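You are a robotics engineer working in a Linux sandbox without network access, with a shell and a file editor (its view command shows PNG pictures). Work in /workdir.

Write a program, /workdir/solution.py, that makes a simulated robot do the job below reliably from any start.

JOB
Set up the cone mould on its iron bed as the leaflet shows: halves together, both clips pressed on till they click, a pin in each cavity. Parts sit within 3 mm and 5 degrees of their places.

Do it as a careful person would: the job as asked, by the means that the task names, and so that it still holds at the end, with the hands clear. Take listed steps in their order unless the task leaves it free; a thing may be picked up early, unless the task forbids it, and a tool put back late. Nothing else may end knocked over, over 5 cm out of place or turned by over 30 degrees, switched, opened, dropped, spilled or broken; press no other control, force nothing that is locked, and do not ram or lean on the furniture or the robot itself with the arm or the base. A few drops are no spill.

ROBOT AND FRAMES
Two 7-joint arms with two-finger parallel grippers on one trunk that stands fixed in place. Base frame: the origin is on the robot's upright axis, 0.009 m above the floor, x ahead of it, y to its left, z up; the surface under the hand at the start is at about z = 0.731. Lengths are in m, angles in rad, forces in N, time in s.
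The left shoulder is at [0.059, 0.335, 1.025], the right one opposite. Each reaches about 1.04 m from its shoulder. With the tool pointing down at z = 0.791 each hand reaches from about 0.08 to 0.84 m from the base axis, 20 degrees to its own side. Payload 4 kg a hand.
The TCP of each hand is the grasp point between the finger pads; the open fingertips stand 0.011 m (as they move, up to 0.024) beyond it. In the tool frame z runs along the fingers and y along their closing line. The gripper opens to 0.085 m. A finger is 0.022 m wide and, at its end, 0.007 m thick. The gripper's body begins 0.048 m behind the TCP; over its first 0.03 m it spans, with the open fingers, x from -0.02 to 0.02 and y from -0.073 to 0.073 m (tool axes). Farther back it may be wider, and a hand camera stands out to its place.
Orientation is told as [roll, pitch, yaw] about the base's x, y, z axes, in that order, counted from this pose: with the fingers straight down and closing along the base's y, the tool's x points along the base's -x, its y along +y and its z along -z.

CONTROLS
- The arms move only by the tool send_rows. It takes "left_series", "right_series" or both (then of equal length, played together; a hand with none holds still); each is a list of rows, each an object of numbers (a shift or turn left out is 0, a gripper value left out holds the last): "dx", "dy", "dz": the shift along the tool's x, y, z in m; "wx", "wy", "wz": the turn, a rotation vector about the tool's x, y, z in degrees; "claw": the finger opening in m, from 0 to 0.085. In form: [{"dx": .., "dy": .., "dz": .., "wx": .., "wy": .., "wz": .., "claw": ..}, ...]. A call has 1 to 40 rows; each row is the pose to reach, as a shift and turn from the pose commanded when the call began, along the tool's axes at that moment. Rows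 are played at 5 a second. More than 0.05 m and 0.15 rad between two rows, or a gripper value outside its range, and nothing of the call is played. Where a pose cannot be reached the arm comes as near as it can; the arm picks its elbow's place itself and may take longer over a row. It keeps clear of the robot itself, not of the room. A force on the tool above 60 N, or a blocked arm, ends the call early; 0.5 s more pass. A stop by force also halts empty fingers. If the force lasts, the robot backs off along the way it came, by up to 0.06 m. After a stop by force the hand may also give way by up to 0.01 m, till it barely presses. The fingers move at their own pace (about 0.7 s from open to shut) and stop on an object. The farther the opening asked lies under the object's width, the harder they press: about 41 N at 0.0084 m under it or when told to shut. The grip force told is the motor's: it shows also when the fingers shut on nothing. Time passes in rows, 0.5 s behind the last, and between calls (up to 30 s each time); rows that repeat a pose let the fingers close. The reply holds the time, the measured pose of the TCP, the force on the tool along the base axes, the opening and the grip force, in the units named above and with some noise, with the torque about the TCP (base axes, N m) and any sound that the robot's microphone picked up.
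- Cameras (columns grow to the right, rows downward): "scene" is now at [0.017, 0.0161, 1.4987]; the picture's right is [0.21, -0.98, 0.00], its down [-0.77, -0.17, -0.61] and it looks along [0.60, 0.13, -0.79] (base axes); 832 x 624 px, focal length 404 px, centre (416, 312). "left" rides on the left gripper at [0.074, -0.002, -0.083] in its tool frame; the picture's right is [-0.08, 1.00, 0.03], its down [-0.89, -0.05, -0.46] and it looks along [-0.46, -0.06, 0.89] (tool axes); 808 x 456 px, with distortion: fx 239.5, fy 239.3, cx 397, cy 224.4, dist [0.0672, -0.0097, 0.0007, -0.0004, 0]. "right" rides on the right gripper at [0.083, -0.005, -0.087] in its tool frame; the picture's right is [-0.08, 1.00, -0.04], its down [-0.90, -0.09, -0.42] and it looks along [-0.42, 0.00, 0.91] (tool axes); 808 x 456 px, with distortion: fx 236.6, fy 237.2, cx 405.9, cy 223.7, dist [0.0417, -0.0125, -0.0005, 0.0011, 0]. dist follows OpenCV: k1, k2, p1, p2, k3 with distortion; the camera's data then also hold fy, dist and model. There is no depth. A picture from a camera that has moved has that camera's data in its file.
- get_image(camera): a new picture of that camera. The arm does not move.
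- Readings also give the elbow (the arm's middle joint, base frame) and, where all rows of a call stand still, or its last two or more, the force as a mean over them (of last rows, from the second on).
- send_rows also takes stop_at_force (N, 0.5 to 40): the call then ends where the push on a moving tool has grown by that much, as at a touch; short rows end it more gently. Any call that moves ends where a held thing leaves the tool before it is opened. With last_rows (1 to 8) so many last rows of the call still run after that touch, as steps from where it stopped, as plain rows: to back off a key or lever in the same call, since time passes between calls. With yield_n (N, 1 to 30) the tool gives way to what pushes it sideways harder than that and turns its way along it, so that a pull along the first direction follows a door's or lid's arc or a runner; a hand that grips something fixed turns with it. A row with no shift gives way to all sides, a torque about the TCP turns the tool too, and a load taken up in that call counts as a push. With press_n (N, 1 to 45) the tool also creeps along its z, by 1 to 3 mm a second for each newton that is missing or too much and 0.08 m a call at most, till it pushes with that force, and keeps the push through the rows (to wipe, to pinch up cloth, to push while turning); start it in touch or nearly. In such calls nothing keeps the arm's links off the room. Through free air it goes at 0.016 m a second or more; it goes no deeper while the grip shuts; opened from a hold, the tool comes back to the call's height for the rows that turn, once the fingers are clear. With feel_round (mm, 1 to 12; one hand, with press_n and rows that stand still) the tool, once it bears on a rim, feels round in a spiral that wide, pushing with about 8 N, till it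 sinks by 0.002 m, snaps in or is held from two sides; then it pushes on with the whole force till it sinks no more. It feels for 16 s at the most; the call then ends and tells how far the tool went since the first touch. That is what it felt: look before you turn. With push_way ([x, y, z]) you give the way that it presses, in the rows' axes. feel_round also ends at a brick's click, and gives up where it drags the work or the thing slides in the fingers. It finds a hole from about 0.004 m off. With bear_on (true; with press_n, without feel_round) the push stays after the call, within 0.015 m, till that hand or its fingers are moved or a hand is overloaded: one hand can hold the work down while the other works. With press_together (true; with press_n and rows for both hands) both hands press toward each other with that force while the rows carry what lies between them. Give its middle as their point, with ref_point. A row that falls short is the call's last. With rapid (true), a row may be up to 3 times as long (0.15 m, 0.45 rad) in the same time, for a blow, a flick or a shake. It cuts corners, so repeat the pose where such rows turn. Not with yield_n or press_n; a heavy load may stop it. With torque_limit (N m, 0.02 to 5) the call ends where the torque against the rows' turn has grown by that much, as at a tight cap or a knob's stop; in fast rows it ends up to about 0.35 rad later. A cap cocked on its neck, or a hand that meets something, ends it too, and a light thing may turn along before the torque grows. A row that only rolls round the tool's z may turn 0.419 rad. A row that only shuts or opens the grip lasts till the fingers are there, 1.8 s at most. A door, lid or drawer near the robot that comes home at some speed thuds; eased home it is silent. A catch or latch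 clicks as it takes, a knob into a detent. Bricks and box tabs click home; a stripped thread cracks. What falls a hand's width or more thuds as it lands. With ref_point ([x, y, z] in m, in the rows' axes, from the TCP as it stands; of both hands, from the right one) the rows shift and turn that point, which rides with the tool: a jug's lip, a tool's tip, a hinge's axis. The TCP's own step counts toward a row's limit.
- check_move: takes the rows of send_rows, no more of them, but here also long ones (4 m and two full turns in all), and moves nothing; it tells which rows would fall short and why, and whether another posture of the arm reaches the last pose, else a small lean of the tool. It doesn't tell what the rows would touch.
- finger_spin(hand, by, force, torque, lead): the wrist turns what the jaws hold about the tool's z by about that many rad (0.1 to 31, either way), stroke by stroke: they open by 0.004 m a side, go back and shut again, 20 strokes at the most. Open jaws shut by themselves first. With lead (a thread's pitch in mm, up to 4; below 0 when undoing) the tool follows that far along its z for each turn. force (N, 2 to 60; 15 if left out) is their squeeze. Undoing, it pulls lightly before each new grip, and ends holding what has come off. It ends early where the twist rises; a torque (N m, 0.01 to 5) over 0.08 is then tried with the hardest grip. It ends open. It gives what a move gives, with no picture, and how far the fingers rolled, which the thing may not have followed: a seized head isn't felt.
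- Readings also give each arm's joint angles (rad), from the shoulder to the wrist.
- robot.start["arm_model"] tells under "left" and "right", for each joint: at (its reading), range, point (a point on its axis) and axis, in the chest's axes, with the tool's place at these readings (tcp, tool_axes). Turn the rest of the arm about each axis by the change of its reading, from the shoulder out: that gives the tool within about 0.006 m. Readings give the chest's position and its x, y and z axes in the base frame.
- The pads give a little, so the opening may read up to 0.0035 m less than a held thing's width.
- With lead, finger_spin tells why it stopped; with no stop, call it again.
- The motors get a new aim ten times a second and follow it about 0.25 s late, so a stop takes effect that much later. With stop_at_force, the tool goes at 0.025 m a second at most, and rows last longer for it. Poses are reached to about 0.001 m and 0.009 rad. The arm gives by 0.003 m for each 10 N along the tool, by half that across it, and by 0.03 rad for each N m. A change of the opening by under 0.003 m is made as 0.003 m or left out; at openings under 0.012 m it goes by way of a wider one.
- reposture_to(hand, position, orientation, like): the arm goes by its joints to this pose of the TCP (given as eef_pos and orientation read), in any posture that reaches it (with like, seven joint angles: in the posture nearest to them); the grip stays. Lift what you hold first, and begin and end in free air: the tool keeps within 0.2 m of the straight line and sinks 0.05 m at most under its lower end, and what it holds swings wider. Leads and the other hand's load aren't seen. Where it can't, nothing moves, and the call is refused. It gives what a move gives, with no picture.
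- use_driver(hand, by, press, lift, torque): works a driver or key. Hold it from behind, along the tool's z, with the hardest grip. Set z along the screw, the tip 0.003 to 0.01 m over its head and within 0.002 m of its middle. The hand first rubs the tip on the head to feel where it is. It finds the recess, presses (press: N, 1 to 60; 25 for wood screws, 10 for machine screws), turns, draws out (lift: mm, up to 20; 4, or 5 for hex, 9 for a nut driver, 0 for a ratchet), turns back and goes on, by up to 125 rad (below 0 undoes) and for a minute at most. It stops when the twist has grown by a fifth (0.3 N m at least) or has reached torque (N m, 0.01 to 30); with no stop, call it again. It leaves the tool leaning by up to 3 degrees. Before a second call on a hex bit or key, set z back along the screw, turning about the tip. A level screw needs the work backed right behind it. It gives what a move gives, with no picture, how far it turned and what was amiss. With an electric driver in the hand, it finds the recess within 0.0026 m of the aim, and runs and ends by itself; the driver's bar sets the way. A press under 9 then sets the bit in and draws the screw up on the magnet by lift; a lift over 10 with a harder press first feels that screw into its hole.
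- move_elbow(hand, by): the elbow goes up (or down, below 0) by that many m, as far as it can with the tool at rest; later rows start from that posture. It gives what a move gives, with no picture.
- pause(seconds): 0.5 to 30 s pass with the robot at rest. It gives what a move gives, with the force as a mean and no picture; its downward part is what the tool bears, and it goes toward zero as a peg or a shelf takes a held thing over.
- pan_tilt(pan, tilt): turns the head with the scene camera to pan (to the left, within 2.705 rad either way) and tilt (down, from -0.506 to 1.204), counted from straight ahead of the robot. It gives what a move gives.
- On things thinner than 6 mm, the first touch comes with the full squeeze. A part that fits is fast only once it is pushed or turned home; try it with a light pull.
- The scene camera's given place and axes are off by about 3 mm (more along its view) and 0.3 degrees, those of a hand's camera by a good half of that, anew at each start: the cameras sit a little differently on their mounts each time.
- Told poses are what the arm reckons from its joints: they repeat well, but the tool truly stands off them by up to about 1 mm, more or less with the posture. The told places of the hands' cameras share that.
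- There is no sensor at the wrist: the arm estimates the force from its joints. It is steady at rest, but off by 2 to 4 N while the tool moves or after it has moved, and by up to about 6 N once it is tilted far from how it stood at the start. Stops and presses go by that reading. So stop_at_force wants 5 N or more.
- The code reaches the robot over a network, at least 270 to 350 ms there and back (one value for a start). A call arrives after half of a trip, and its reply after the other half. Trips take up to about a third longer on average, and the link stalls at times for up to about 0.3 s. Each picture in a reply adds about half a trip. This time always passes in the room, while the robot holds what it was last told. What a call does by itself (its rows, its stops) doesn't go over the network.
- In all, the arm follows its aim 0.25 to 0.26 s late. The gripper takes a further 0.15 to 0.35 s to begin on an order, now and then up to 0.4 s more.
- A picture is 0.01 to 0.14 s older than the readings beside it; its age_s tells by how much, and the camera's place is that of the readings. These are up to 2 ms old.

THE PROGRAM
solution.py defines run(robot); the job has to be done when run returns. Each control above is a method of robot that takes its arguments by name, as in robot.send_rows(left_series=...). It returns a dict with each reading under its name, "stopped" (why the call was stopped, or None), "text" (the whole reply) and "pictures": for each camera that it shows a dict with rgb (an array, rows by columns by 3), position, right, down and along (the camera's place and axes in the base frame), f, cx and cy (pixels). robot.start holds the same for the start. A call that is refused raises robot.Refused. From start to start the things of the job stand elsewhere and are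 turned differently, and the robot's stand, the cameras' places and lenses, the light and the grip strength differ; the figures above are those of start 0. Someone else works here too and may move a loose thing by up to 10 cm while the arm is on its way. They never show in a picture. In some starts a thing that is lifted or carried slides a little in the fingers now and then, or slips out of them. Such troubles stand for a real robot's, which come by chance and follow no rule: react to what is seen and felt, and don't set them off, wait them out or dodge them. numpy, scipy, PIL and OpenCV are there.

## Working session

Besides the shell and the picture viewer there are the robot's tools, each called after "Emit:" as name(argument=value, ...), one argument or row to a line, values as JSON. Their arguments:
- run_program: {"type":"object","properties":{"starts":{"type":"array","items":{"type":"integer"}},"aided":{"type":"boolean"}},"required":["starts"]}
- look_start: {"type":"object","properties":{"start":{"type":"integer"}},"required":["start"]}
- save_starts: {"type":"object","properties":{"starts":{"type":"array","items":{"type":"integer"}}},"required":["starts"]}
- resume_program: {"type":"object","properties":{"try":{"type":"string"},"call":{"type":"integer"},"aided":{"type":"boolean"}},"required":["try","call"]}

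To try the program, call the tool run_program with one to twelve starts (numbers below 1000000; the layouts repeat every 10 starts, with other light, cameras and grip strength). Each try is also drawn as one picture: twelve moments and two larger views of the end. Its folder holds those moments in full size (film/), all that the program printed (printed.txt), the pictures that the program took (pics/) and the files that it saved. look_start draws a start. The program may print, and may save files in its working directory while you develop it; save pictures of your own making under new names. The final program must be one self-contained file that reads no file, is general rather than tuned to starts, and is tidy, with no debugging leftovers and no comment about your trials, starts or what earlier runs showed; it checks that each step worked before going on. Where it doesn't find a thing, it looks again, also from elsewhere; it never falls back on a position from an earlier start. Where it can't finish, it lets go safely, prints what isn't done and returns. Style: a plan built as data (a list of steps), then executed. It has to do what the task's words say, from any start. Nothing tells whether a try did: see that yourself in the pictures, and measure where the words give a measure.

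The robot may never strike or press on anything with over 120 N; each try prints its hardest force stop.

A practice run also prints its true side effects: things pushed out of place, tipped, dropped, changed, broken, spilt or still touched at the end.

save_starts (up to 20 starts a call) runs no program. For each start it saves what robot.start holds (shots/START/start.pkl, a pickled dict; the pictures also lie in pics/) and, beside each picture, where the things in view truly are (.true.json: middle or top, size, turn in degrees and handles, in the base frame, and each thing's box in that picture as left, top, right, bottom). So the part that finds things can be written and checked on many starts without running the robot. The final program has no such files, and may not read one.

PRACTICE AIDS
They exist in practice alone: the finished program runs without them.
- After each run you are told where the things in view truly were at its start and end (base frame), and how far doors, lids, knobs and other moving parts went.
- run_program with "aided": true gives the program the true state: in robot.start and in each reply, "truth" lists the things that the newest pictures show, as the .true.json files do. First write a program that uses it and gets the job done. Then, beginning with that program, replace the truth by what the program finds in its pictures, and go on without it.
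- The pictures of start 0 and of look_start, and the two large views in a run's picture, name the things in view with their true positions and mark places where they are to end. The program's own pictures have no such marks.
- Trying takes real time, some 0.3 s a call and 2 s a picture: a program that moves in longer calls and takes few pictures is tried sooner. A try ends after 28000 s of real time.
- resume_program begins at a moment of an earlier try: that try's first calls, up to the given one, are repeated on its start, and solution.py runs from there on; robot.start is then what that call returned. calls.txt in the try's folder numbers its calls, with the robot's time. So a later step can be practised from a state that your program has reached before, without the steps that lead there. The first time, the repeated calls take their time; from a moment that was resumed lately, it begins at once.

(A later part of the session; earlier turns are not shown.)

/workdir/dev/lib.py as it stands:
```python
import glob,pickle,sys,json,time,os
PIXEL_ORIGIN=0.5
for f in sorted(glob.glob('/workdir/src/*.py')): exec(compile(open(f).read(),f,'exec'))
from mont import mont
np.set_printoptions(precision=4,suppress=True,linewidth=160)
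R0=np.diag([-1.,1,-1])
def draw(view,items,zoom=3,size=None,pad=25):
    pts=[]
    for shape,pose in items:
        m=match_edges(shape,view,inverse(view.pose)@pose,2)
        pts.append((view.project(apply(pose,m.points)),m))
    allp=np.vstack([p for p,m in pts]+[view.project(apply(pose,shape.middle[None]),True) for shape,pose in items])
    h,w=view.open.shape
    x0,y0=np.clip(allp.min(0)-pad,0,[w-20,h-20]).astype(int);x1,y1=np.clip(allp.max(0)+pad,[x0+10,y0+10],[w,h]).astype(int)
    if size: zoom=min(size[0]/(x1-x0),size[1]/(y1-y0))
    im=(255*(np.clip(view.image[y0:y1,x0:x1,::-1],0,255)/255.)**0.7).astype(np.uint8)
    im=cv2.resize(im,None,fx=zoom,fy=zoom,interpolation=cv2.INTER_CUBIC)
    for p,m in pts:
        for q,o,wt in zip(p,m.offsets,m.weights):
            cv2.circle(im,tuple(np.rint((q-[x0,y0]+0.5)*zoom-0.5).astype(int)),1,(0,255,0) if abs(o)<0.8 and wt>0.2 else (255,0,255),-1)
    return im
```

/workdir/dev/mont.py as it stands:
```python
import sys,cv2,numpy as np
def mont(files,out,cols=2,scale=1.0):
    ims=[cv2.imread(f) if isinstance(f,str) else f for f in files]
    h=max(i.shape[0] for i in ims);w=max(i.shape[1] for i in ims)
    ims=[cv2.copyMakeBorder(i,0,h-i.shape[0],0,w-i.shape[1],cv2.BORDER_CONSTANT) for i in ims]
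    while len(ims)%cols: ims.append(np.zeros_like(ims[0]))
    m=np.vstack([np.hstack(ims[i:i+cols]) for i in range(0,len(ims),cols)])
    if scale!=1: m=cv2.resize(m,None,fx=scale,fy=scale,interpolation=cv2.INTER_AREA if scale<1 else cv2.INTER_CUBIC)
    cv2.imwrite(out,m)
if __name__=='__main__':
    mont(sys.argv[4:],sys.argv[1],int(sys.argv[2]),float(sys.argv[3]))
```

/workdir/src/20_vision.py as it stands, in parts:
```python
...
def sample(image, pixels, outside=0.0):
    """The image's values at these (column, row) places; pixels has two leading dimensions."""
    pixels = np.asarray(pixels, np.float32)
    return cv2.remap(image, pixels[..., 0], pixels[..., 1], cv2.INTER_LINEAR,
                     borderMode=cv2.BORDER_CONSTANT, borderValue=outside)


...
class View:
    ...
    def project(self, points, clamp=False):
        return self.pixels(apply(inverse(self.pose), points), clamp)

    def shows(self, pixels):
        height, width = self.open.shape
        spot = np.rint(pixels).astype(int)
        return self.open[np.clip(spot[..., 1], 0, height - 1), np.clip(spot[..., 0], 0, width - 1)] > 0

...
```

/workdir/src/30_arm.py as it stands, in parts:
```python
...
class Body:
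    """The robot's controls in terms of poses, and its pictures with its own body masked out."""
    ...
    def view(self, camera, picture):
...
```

Emit:
run_program(
  starts=[0,1,2,3,4,5,6,7,8,9],
)

```text
start 0: the program ran to its end; ended at 35 s after 16 calls; force stops 0; side effects: none; picture: runs/005_start0/film.png
truly, at the start (base frame, m): dark mould half middle [0.476, -0.156, 0.755], turned 55.0 degrees; pale mould half middle [0.82, 0.22, 0.755], turned 81.0 degrees; piercing pin middle [0.503, 0.12, 0.746], turned 167.0 degrees; piercing pin middle [0.528, 0.264, 0.746], turned -68.0 degrees; piercing pin middle [0.716, -0.022, 0.746], turned 125.0 degrees; piercing pin middle [0.619, 0.11, 0.746], turned -76.0 degrees; red spring clip middle [0.715, -0.184, 0.739], turned 167.0 degrees; red spring clip middle [0.779, -0.032, 0.739], turned 0.0 degrees; ring burr middle [0.561, -0.5, 0.742], turned -110.0 degrees; burr spindle middle [0.697, -0.516, 0.81], turned -91.0 degrees; powder drawer middle [0.593, -0.649, 0.749], turned -79.0 degrees; mould leaflet middle [0.931, -0.112, 0.857], turned -85.0 degrees
truly, at the end (base frame, m): dark mould half middle [0.476, -0.156, 0.755], turned 55.0 degrees; pale mould half middle [0.82, 0.22, 0.755], turned 81.0 degrees; piercing pin middle [0.503, 0.12, 0.746], turned 167.0 degrees; piercing pin middle [0.528, 0.264, 0.746], turned -68.0 degrees; piercing pin middle [0.716, -0.022, 0.746], turned 125.0 degrees; piercing pin middle [0.619, 0.11, 0.746], turned -76.0 degrees; red spring clip middle [0.715, -0.184, 0.739], turned 167.0 degrees; red spring clip middle [0.779, -0.032, 0.739], turned 0.0 degrees

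start 1: the program ran to its end; ended at 34 s after 16 calls; force stops 0; side effects: none; picture: runs/005_start1/film.png
truly, at the start (base frame, m): dark mould half middle [0.457, 0.092, 0.754], turned -95.0 degrees; pale mould half middle [0.675, -0.144, 0.754], turned -117.0 degrees; piercing pin middle [0.689, 0.32, 0.746], turned 127.0 degrees; piercing pin middle [0.497, 0.326, 0.746], turned 148.0 degrees; piercing pin middle [0.63, 0.134, 0.746], turned 81.0 degrees; piercing pin middle [0.584, 0.198, 0.746], turned 88.0 degrees; red spring clip middle [0.735, -0.006, 0.739], turned 95.0 degrees; red spring clip middle [0.51, -0.144, 0.739], turned -89.0 degrees; burr spindle middle [0.68, -0.449, 0.805], turned -92.0 degrees; ring burr middle [0.498, -0.469, 0.743], turned -144.0 degrees; mould leaflet middle [0.909, -0.038, 0.869], turned -97.0 degrees
truly, at the end (base frame, m): dark mould half middle [0.457, 0.092, 0.754], turned -95.0 degrees; pale mould half middle [0.675, -0.144, 0.754], turned -117.0 degrees; piercing pin middle [0.689, 0.32, 0.746], turned 127.0 degrees; piercing pin middle [0.497, 0.326, 0.746], turned 148.0 degrees; piercing pin middle [0.63, 0.134, 0.746], turned 81.0 degrees; piercing pin middle [0.584, 0.198, 0.746], turned 88.0 degrees; red spring clip middle [0.735, -0.006, 0.739], turned 95.0 degrees; red spring clip middle [0.51, -0.144, 0.739], turned -89.0 degrees

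start 2: the program ran to its end; ended at 34 s after 16 calls; force stops 0; side effects: none; picture: runs/005_start2/film.png
truly, at the start (base frame, m): dark mould half middle [0.465, -0.27, 0.762], turned 18.0 degrees; pale mould half middle [0.735, 0.054, 0.762], turned -57.0 degrees; piercing pin middle [0.487, -0.036, 0.754], turned -156.0 degrees; piercing pin middle [0.929, 0.168, 0.754], turned 81.0 degrees; piercing pin middle [0.518, 0.054, 0.754], turned 5.0 degrees; piercing pin middle [0.752, -0.093, 0.754], turned 10.0 degrees; red spring clip middle [0.63, -0.273, 0.747], turned -155.0 degrees; red spring clip middle [0.608, -0.392, 0.747], turned 19.0 degrees; ring burr middle [0.546, -0.49, 0.75], turned -119.0 degrees; burr spindle middle [0.696, -0.535, 0.815], turned -93.0 degrees; powder drawer middle [0.539, -0.619, 0.756], turned -146.0 degrees
truly, at the end (base frame, m): dark mould half middle [0.465, -0.27, 0.762], turned 18.0 degrees; pale mould half middle [0.735, 0.054, 0.762], turned -57.0 degrees; piercing pin middle [0.487, -0.036, 0.754], turned -156.0 degrees; piercing pin middle [0.929, 0.168, 0.754], turned 81.0 degrees; piercing pin middle [0.518, 0.054, 0.754], turned 5.0 degrees; piercing pin middle [0.752, -0.093, 0.754], turned 10.0 degrees; red spring clip middle [0.63, -0.273, 0.747], turned -155.0 degrees; red spring clip middle [0.608, -0.392, 0.747], turned 19.0 degrees

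start 3: the program ran to its end; ended at 36 s after 16 calls; force stops 0; side effects: none; picture: runs/005_start3/film.png
truly, at the start (base frame, m): dark mould half middle [0.651, 0.041, 0.753], turned 121.0 degrees; pale mould half middle [0.925, 0.491, 0.753], turned -27.0 degrees; piercing pin middle [0.519, 0.263, 0.745], turned -92.0 degrees; piercing pin middle [0.593, 0.196, 0.745], turned 179.0 degrees; piercing pin middle [0.649, 0.34, 0.745], turned 154.0 degrees; piercing pin middle [0.572, 0.482, 0.745], turned 136.0 degrees; red spring clip middle [0.722, -0.102, 0.739], turned -157.0 degrees; red spring clip middle [0.605, -0.237, 0.739], turned -144.0 degrees; ring burr middle [0.72, -0.29, 0.742], turned -77.0 degrees; burr spindle middle [0.803, -0.271, 0.809], turned -86.0 degrees
truly, at the end (base frame, m): dark mould half middle [0.651, 0.041, 0.753], turned 121.0 degrees; pale mould half middle [0.925, 0.491, 0.753], turned -27.0 degrees; piercing pin middle [0.519, 0.263, 0.745], turned -92.0 degrees; piercing pin middle [0.593, 0.196, 0.745], turned 179.0 degrees; piercing pin middle [0.649, 0.34, 0.745], turned 154.0 degrees; piercing pin middle [0.572, 0.482, 0.745], turned 136.0 degrees; red spring clip middle [0.722, -0.102, 0.739], turned -157.0 degrees; red spring clip middle [0.605, -0.237, 0.739], turned -144.0 degrees

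start 4: the program ran to its end; ended at 34 s after 16 calls; force stops 0; side effects: none; picture: runs/005_start4/film.png
truly, at the start (base frame, m): dark mould half middle [0.709, 0.095, 0.773], turned -22.0 degrees; pale mould half middle [0.763, -0.212, 0.773], turned 90.0 degrees; piercing pin middle [0.759, 0.249, 0.792], turned -40.0 degrees; piercing pin middle [0.843, 0.147, 0.765], turned -117.0 degrees; piercing pin middle [0.666, 0.311, 0.765], turned -93.0 degrees; piercing pin middle [0.829, -0.093, 0.765], turned 8.0 degrees; red spring clip middle [0.545, -0.205, 0.757], turned -136.0 degrees; red spring clip middle [0.639, -0.412, 0.757], turned 86.0 degrees
truly, at the end (base frame, m): dark mould half middle [0.709, 0.095, 0.773], turned -22.0 degrees; pale mould half middle [0.763, -0.212, 0.773], turned 90.0 degrees; piercing pin middle [0.759, 0.249, 0.792], turned -40.0 degrees; piercing pin middle [0.843, 0.147, 0.765], turned -117.0 degrees; piercing pin middle [0.666, 0.311, 0.765], turned -93.0 degrees; piercing pin middle [0.829, -0.093, 0.765], turned 8.0 degrees; red spring clip middle [0.545, -0.205, 0.757], turned -136.0 degrees; red spring clip middle [0.639, -0.412, 0.757], turned 86.0 degrees

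start 5: the program ran to its end; ended at 34 s after 16 calls; force stops 0; side effects: none; picture: runs/005_start5/film.png
truly, at the start (base frame, m): dark mould half middle [0.633, 0.272, 0.754], turned -31.0 degrees; pale mould half middle [0.515, -0.151, 0.754], turned 89.0 degrees; piercing pin middle [0.67, -0.1, 0.746], turned -15.0 degrees; piercing pin middle [0.733, -0.048, 0.746], turned -51.0 degrees; piercing pin middle [0.827, 0.187, 0.746], turned -128.0 degrees; piercing pin middle [0.423, -0.069, 0.746], turned -53.0 degrees; red spring clip middle [0.688, -0.221, 0.739], turned 145.0 degrees; red spring clip middle [0.606, -0.335, 0.739], turned -82.0 degrees; ring burr middle [0.469, -0.508, 0.743], turned -100.0 degrees; burr spindle middle [0.639, -0.541, 0.807], turned -96.0 degrees
truly, at the end (base frame, m): dark mould half middle [0.633, 0.272, 0.754], turned -31.0 degrees; pale mould half middle [0.515, -0.151, 0.754], turned 89.0 degrees; piercing pin middle [0.67, -0.1, 0.746], turned -15.0 degrees; piercing pin middle [0.733, -0.048, 0.746], turned -51.0 degrees; piercing pin middle [0.827, 0.187, 0.746], turned -128.0 degrees; piercing pin middle [0.423, -0.069, 0.746], turned -53.0 degrees; red spring clip middle [0.688, -0.221, 0.739], turned 145.0 degrees; red spring clip middle [0.606, -0.335, 0.739], turned -82.0 degrees

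start 6: the program ran to its end; ended at 35 s after 16 calls; force stops 0; side effects: none; picture: runs/005_start6/film.png
truly, at the start (base frame, m): dark mould half middle [0.396, 0.32, 0.759], turned 20.0 degrees; pale mould half middle [0.81, -0.254, 0.759], turned -46.0 degrees; piercing pin middle [0.62, 0.235, 0.751], turned -71.0 degrees; piercing pin middle [0.756, 0.349, 0.751], turned 45.0 degrees; piercing pin middle [0.693, 0.01, 0.751], turned 171.0 degrees; piercing pin middle [0.558, 0.197, 0.751], turned -11.0 degrees; red spring clip middle [0.659, -0.19, 0.745], turned 5.0 degrees; red spring clip middle [0.545, -0.068, 0.745], turned -66.0 degrees; ring burr middle [0.618, -0.427, 0.749], turned -111.0 degrees; burr spindle middle [0.762, -0.404, 0.817], turned -84.0 degrees
truly, at the end (base frame, m): dark mould half middle [0.396, 0.32, 0.759], turned 20.0 degrees; pale mould half middle [0.81, -0.254, 0.759], turned -46.0 degrees; piercing pin middle [0.62, 0.235, 0.751], turned -71.0 degrees; piercing pin middle [0.756, 0.349, 0.751], turned 45.0 degrees; piercing pin middle [0.693, 0.01, 0.751], turned 171.0 degrees; piercing pin middle [0.558, 0.197, 0.751], turned -11.0 degrees; red spring clip middle [0.659, -0.19, 0.745], turned 5.0 degrees; red spring clip middle [0.545, -0.068, 0.745], turned -66.0 degrees

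start 7: the program ran to its end; ended at 34 s after 16 calls; force stops 0; side effects: none; picture: runs/005_start7/film.png
truly, at the start (base frame, m): dark mould half middle [0.551, 0.27, 0.762], turned -6.0 degrees; pale mould half middle [0.43, -0.068, 0.762], turned -140.0 degrees; piercing pin middle [0.498, 0.396, 0.755], turned -114.0 degrees; piercing pin middle [0.525, 0.14, 0.755], turned -78.0 degrees; piercing pin middle [0.693, 0.338, 0.755], turned -59.0 degrees; piercing pin middle [0.614, 0.43, 0.755], turned -175.0 degrees; red spring clip middle [0.689, -0.166, 0.748], turned -122.0 degrees; red spring clip middle [0.76, -0.246, 0.748], turned -56.0 degrees
truly, at the end (base frame, m): dark mould half middle [0.551, 0.27, 0.762], turned -6.0 degrees; pale mould half middle [0.43, -0.068, 0.762], turned -140.0 degrees; piercing pin middle [0.498, 0.396, 0.755], turned -114.0 degrees; piercing pin middle [0.525, 0.14, 0.755], turned -78.0 degrees; piercing pin middle [0.693, 0.338, 0.755], turned -59.0 degrees; piercing pin middle [0.614, 0.43, 0.755], turned -175.0 degrees; red spring clip middle [0.689, -0.166, 0.748], turned -122.0 degrees; red spring clip middle [0.76, -0.246, 0.748], turned -56.0 degrees

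start 8: the program ran to its end; ended at 37 s after 16 calls; force stops 0; side effects: none; picture: runs/005_start8/film.png
truly, at the start (base frame, m): dark mould half middle [0.58, 0.215, 0.76], turned 91.0 degrees; pale mould half middle [0.617, -0.124, 0.76], turned -70.0 degrees; piercing pin middle [0.523, 0.008, 0.752], turned -17.0 degrees; piercing pin middle [0.734, 0.223, 0.752], turned 31.0 degrees; piercing pin middle [0.621, 0.372, 0.752], turned 50.0 degrees; piercing pin middle [0.713, 0.055, 0.752], turned 138.0 degrees; red spring clip middle [0.787, -0.079, 0.746], turned -103.0 degrees; red spring clip middle [0.709, -0.177, 0.746], turned -119.0 degrees; burr spindle middle [0.761, -0.38, 0.819], turned -86.0 degrees; ring burr middle [0.669, -0.441, 0.749], turned -47.0 degrees
truly, at the end (base frame, m): dark mould half middle [0.58, 0.215, 0.76], turned 91.0 degrees; pale mould half middle [0.617, -0.124, 0.76], turned -70.0 degrees; piercing pin middle [0.523, 0.008, 0.752], turned -17.0 degrees; piercing pin middle [0.734, 0.223, 0.752], turned 31.0 degrees; piercing pin middle [0.621, 0.372, 0.752], turned 50.0 degrees; piercing pin middle [0.713, 0.055, 0.752], turned 138.0 degrees; red spring clip middle [0.787, -0.079, 0.746], turned -103.0 degrees; red spring clip middle [0.709, -0.177, 0.746], turned -119.0 degrees

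start 9: the program ran to its end; ended at 34 s after 16 calls; force stops 0; side effects: none; picture: runs/005_start9/film.png
truly, at the start (base frame, m): dark mould half middle [0.501, -0.106, 0.761], turned 162.0 degrees; pale mould half middle [0.692, -0.178, 0.761], turned 50.0 degrees; piercing pin middle [0.542, 0.079, 0.754], turned -52.0 degrees; piercing pin middle [0.694, 0.177, 0.754], turned -69.0 degrees; piercing pin middle [0.676, 0.1, 0.754], turned 49.0 degrees; piercing pin middle [0.785, 0.076, 0.754], turned 60.0 degrees; red spring clip middle [0.526, -0.029, 0.747], turned -170.0 degrees; red spring clip middle [0.71, -0.292, 0.747], turned -116.0 degrees; burr spindle middle [0.674, -0.486, 0.816], turned -97.0 degrees; ring burr middle [0.528, -0.523, 0.751], turned -55.0 degrees
truly, at the end (base frame, m): dark mould half middle [0.501, -0.106, 0.761], turned 162.0 degrees; pale mould half middle [0.692, -0.178, 0.761], turned 50.0 degrees; piercing pin middle [0.542, 0.079, 0.754], turned -52.0 degrees; piercing pin middle [0.694, 0.177, 0.754], turned -69.0 degrees; piercing pin middle [0.676, 0.1, 0.754], turned 49.0 degrees; piercing pin middle [0.785, 0.076, 0.754], turned 60.0 degrees; red spring clip middle [0.526, -0.029, 0.747], turned -170.0 degrees; red spring clip middle [0.71, -0.292, 0.747], turned -116.0 degrees
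```

```bash
cd /workdir; ls runs; du -sh runs; cat runs/*_start4/log.txt | cut -c1-150
```

```text
002_start5
003_start15
004_start15
005_start0
005_start1
005_start2
005_start3
005_start4
005_start5
005_start6
005_start7
005_start8
005_start9
213M	runs
   #1 7.3 repo l  [0.33, 0.3098, 1.0795] [0.0, 0.169, 2.621] F [1.1, 1.7, 0.8] w 0.0851 q [0.244, -0.216, 0.211, 1.948, -0.037, 1.255, 0.494] dq [-0.0
   #2 13.2 repo r  [0.3305, -0.4204, 1.0798] [-0.002, 0.176, -2.62] F [0.5, 0.1, -0.3] w 0.0851 q [0.466, -0.23, 0.756, 1.908, 0.03, 1.281, 0.801] dq 
   #3 image scene
   #4 15.7 send l 6 [0.4502, 0.2796, 1.0402] [0.003, 0.433, 3.138] F [-0.7, 1.2, 0.0] w 0.0851 
   #5 image left
   #6 18.8 send l 8 [0.7405, 0.3, 1.0398] [0.002, 0.438, -3.138] F [0.4, 1.5, -1.2] w 0.0851 
   #7 image left
   #8 22.0 send l 8 [0.6795, 0.0295, 1.04] [0.002, 0.438, -3.138] F [1.0, 1.5, 0.3] w 0.0851 
   #9 image left
   #10 25.6 send l 11 [0.3295, 0.3094, 1.0797] [0.0, 0.176, 2.62] F [1.8, 2.0, -0.3] w 0.0851 
   #11 27.6 send r 6 [0.4801, -0.38, 1.0397] [-0.003, 0.436, 3.14] F [1.8, 0.7, -0.8] w 0.0851 
   #12 image right
   #13 30.6 send r 8 [0.7198, -0.2497, 1.0395] [0.002, 0.435, -3.141] F [1.8, -0.1, -0.2] w 0.0851 
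   #14 image right
   #15 33.7 send r 9 [0.4202, -0.0603, 1.0402] [0.0, 0.438, -3.142] F [2.6, -1.1, -1.0] w 0.0851 
   #16 image right
```

```bash
cd /workdir; cat >> dev/lib.py <<'E'
class FakeRobot:
    class Refused(Exception): pass
    def __init__(s,start): s.start=start
def records(run):
    out=[]
    with open(run+'/shots.pkl','rb') as f:
        while True:
            try: out.append(pickle.load(f))
            except EOFError: return out
def load(run,which=None,fixes=True):
    b=Body(FakeRobot(pickle.load(open(run+'/start.pkl','rb'))));vs=[]
    for n,cam,pic,st,fx in records(run):
        if which is not None and n not in which: continue
        pic=dict(pic);pic['rgb']=cv2.imdecode(pic['rgb'],1);b.state.update(st)
        if fixes: b.fixes=fx
        v=b.view(cam,pic);v.n=n;v.st=st;vs.append(v)
    return b,vs
def truth(i):
    seen={}
    for k in (i%10,i%10+10):
      for c in ['scene','left','right']:
        for t in json.load(open(f'/workdir/shots/{k}/pics/000_{c}.true.json'))['things']: seen[(t['name'],tuple(np.round(t['centre'],2)))]=t
    return list(seen.values())
def true_z(i): return [t for t in truth(i) if 'dark' in t['name']][0]['foot_top_z'][0]
def true_s(i): return [t for t in truth(i) if 'dark' in t['name']][0]['size'][0]/0.170
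E
cat > dev/ex4.py <<'E'
from lib import *
ims=[]
for i in range(10):
    b,vs=load(f'runs/005_start{i}'); z=true_z(i)
    gx,gy=np.meshgrid(np.arange(1.2,0.15,-0.003),np.arange(0.85,-0.7,-0.003),indexing='ij')
    G=np.stack([gx,gy,0*gx+z],-1)
    work=(gx>0.4)&(gx<0.8)&(abs(gy)<0.42)
    st=[]
    for v in vs:
        p=v.project(G);o=sample(v.image,p);ok=v.shows(p)
        v.white=np.median(o[ok&work],0); o=o/v.white*140;o[~ok]=np.nan;st.append(o)
    import warnings;warnings.simplefilter('ignore')
    m=np.nan_to_num(np.nanmedian(st,0)); ims.append(np.clip(m,0,255).astype(np.uint8)[...,::-1].copy())
    print('==',i,[v.white.astype(int).tolist() for v in vs[::3]])
    for name in ['dark','pale','red','pierc']:
        row=[]
        for v in [vs[0],vs[3],vs[5]]:
            c=[]
            for t in truth(i):
                if not t['name'].startswith(name): continue
                P=np.array(t['centre'])+np.random.uniform(-1,1,(3000,3))*([.02,.02,.008] if name in('red','pierc') else .008)
                p=v.project(P);x=sample(v.image,p[None])[0][v.shows(p)]
                l=np.log((x+8)/(v.white+8));f=np.c_[l[:,0]-l[:,1],l[:,1]-l[:,2],l.mean(1)]
                c.append(f[f[:,0]+f[:,1]>0.4])
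            c=np.vstack(c);row.append(np.median(c,0).round(2) if len(c) else None)
        print(name,*row)
mont(ims,'pics/a.png',3)
b,vs=load('runs/005_start4')
mont([cv2.resize(cv2.getRectSubPix(v.image[...,::-1].astype(np.uint8),(130,110),tuple(v.project(np.array([0.759,0.249,0.78])))),None,fx=4,fy=4,interpolation=cv2.INTER_CUBIC) for v in vs[1:4]],'pics/b.png',3)
E
python3 dev/ex4.py
```

```text
== 0 [[161, 149, 138], [170, 171, 150], [110, 119, 110]]
dark [ 0.42  0.27 -1.03] None [ 0.44  0.26 -1.08]
pale [ 0.24  0.4  -0.37] [ 0.27  0.45 -0.34] [ 0.23  0.41 -0.09]
red [ 0.74 -0.09 -1.07] [ 0.53 -0.07 -0.48] [ 0.61 -0.09 -0.79]
pierc [ 0.15  0.53 -0.88] [ 0.17  0.68 -0.73] [ 0.17  0.67 -0.77]
== 1 [[140, 138, 136], [136, 134, 130], [153, 161, 171]]
dark [ 0.3   0.27 -0.99] [ 0.31  0.26 -1.01] None
pale [ 0.19  0.41 -0.26] [ 0.18  0.35 -0.25] [ 0.15  0.32 -0.2 ]
red [ 0.58 -0.03 -1.01] [ 0.46 -0.04 -0.64] [ 0.61 -0.01 -1.15]
pierc [ 0.27  0.59 -0.79] [ 0.26  0.58 -0.75] [ 0.23  0.5  -0.63]
== 2 [[129, 139, 132], [120, 132, 125], [127, 137, 128]]
dark [ 0.29  0.16 -0.1 ] None [ 0.33  0.2  -0.91]
pale [ 0.22  0.41 -0.22] [0.18 0.24 0.34] [0.19 0.28 0.28]
red [ 0.75 -0.05 -1.02] [ 0.72 -0.16 -0.92] [ 0.51 -0.08 -0.67]
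pierc [ 0.16  0.53 -0.6 ] [ 0.23  0.56 -0.57] [ 0.17  0.37 -0.23]
== 3 [[161, 174, 182], [159, 154, 145], [142, 156, 177]]
dark [ 0.32  0.27 -0.66] [ 0.29  0.25 -0.57] [ 0.33  0.3  -0.5 ]
pale [ 0.2   0.46 -0.47] [ 0.21  0.55 -0.53] None
red [ 0.49  0.1  -0.78] [ 0.51  0.17 -0.78] [ 0.38  0.09 -0.67]
pierc [ 0.12  0.49 -0.74] [ 0.16  0.9  -0.94] [ 0.15  0.72 -0.75]
== 4 [[165, 169, 177], [154, 166, 169], [165, 167, 164]]
dark [ 0.44  0.45 -1.21] [ 0.37  0.23 -0.82] [ 0.43  0.36 -1.1 ]
pale [ 0.19  0.46 -0.34] [ 0.24  0.45 -0.29] [0.12 0.31 0.17]
red [ 0.6  -0.03 -1.04] [ 0.91 -0.11 -1.07] [ 0.72 -0.08 -1.2 ]
pierc [ 0.17  0.41 -0.62] [ 0.23  0.46 -0.62] [ 0.2   0.43 -0.55]
== 5 [[125, 131, 126], [118, 116, 122], [125, 133, 143]]
dark [ 0.4   0.49 -1.24] [ 0.37  0.43 -1.27] [ 0.35  0.48 -1.17]
pale [ 0.15  0.47 -0.24] None [0.14 0.43 0.05]
red [ 0.71 -0.03 -1.03] [ 0.67 -0.06 -1.12] [ 0.49 -0.03 -1.  ]
pierc [ 0.16  0.53 -0.57] [ 0.19  0.72 -0.58] [ 0.15  0.68 -0.57]
== 6 [[179, 193, 203], [147, 153, 148], [173, 184, 203]]
dark [ 0.38  0.26 -1.01] None None
pale [ 0.16  0.33 -0.21] [ 0.19  0.4  -0.66] [0.23 0.34 0.08]
red [ 0.59 -0.08 -1.3 ] [ 0.52  0.02 -1.11] [ 0.47 -0.04 -0.62]
pierc [ 0.14  0.35 -0.71] [ 0.17  0.57 -0.61] [ 0.24  0.68 -0.92]
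== 7 [[145, 154, 144], [123, 126, 110], [139, 134, 131]]
dark [ 0.31  0.39 -1.16] None [ 0.31  0.28 -1.12]
pale [0.09 0.34 0.2 ] [ 0.19  0.44 -0.3 ] None
red [ 0.54  0.12 -0.97] [ 0.61  0.02 -1.05] [ 0.43  0.06 -0.78]
pierc [ 0.13  0.46 -0.8 ] [ 0.21  0.52 -0.91] None
== 8 [[164, 173, 181], [157, 145, 143], [160, 181, 168]]
dark [ 0.39  0.28 -1.12] None [ 0.4   0.37 -1.27]
pale [ 0.22  0.44 -0.38] None [ 0.19  0.42 -0.22]
red [ 0.76 -0.16 -1.17] [ 0.56 -0.07 -0.91] [ 0.56 -0.01 -0.7 ]
pierc [ 0.18  0.6  -0.81] [ 0.16  0.58 -0.58] [ 0.2   0.87 -0.94]
== 9 [[136, 140, 149], [131, 141, 143], [142, 151, 144]]
dark [ 0.41  0.18 -0.49] [ 0.42  0.24 -1.46] None
pale [ 0.28  0.45 -0.31] [ 0.31  0.45 -0.46] [0.26 0.28 0.15]
red [ 0.65 -0.05 -0.95] [ 0.76 -0.05 -1.21] [ 0.48 -0.06 -0.6 ]
pierc [ 0.16  0.48 -0.73] [ 0.21  0.8  -0.81] [ 0.19  0.5  -0.64]
```

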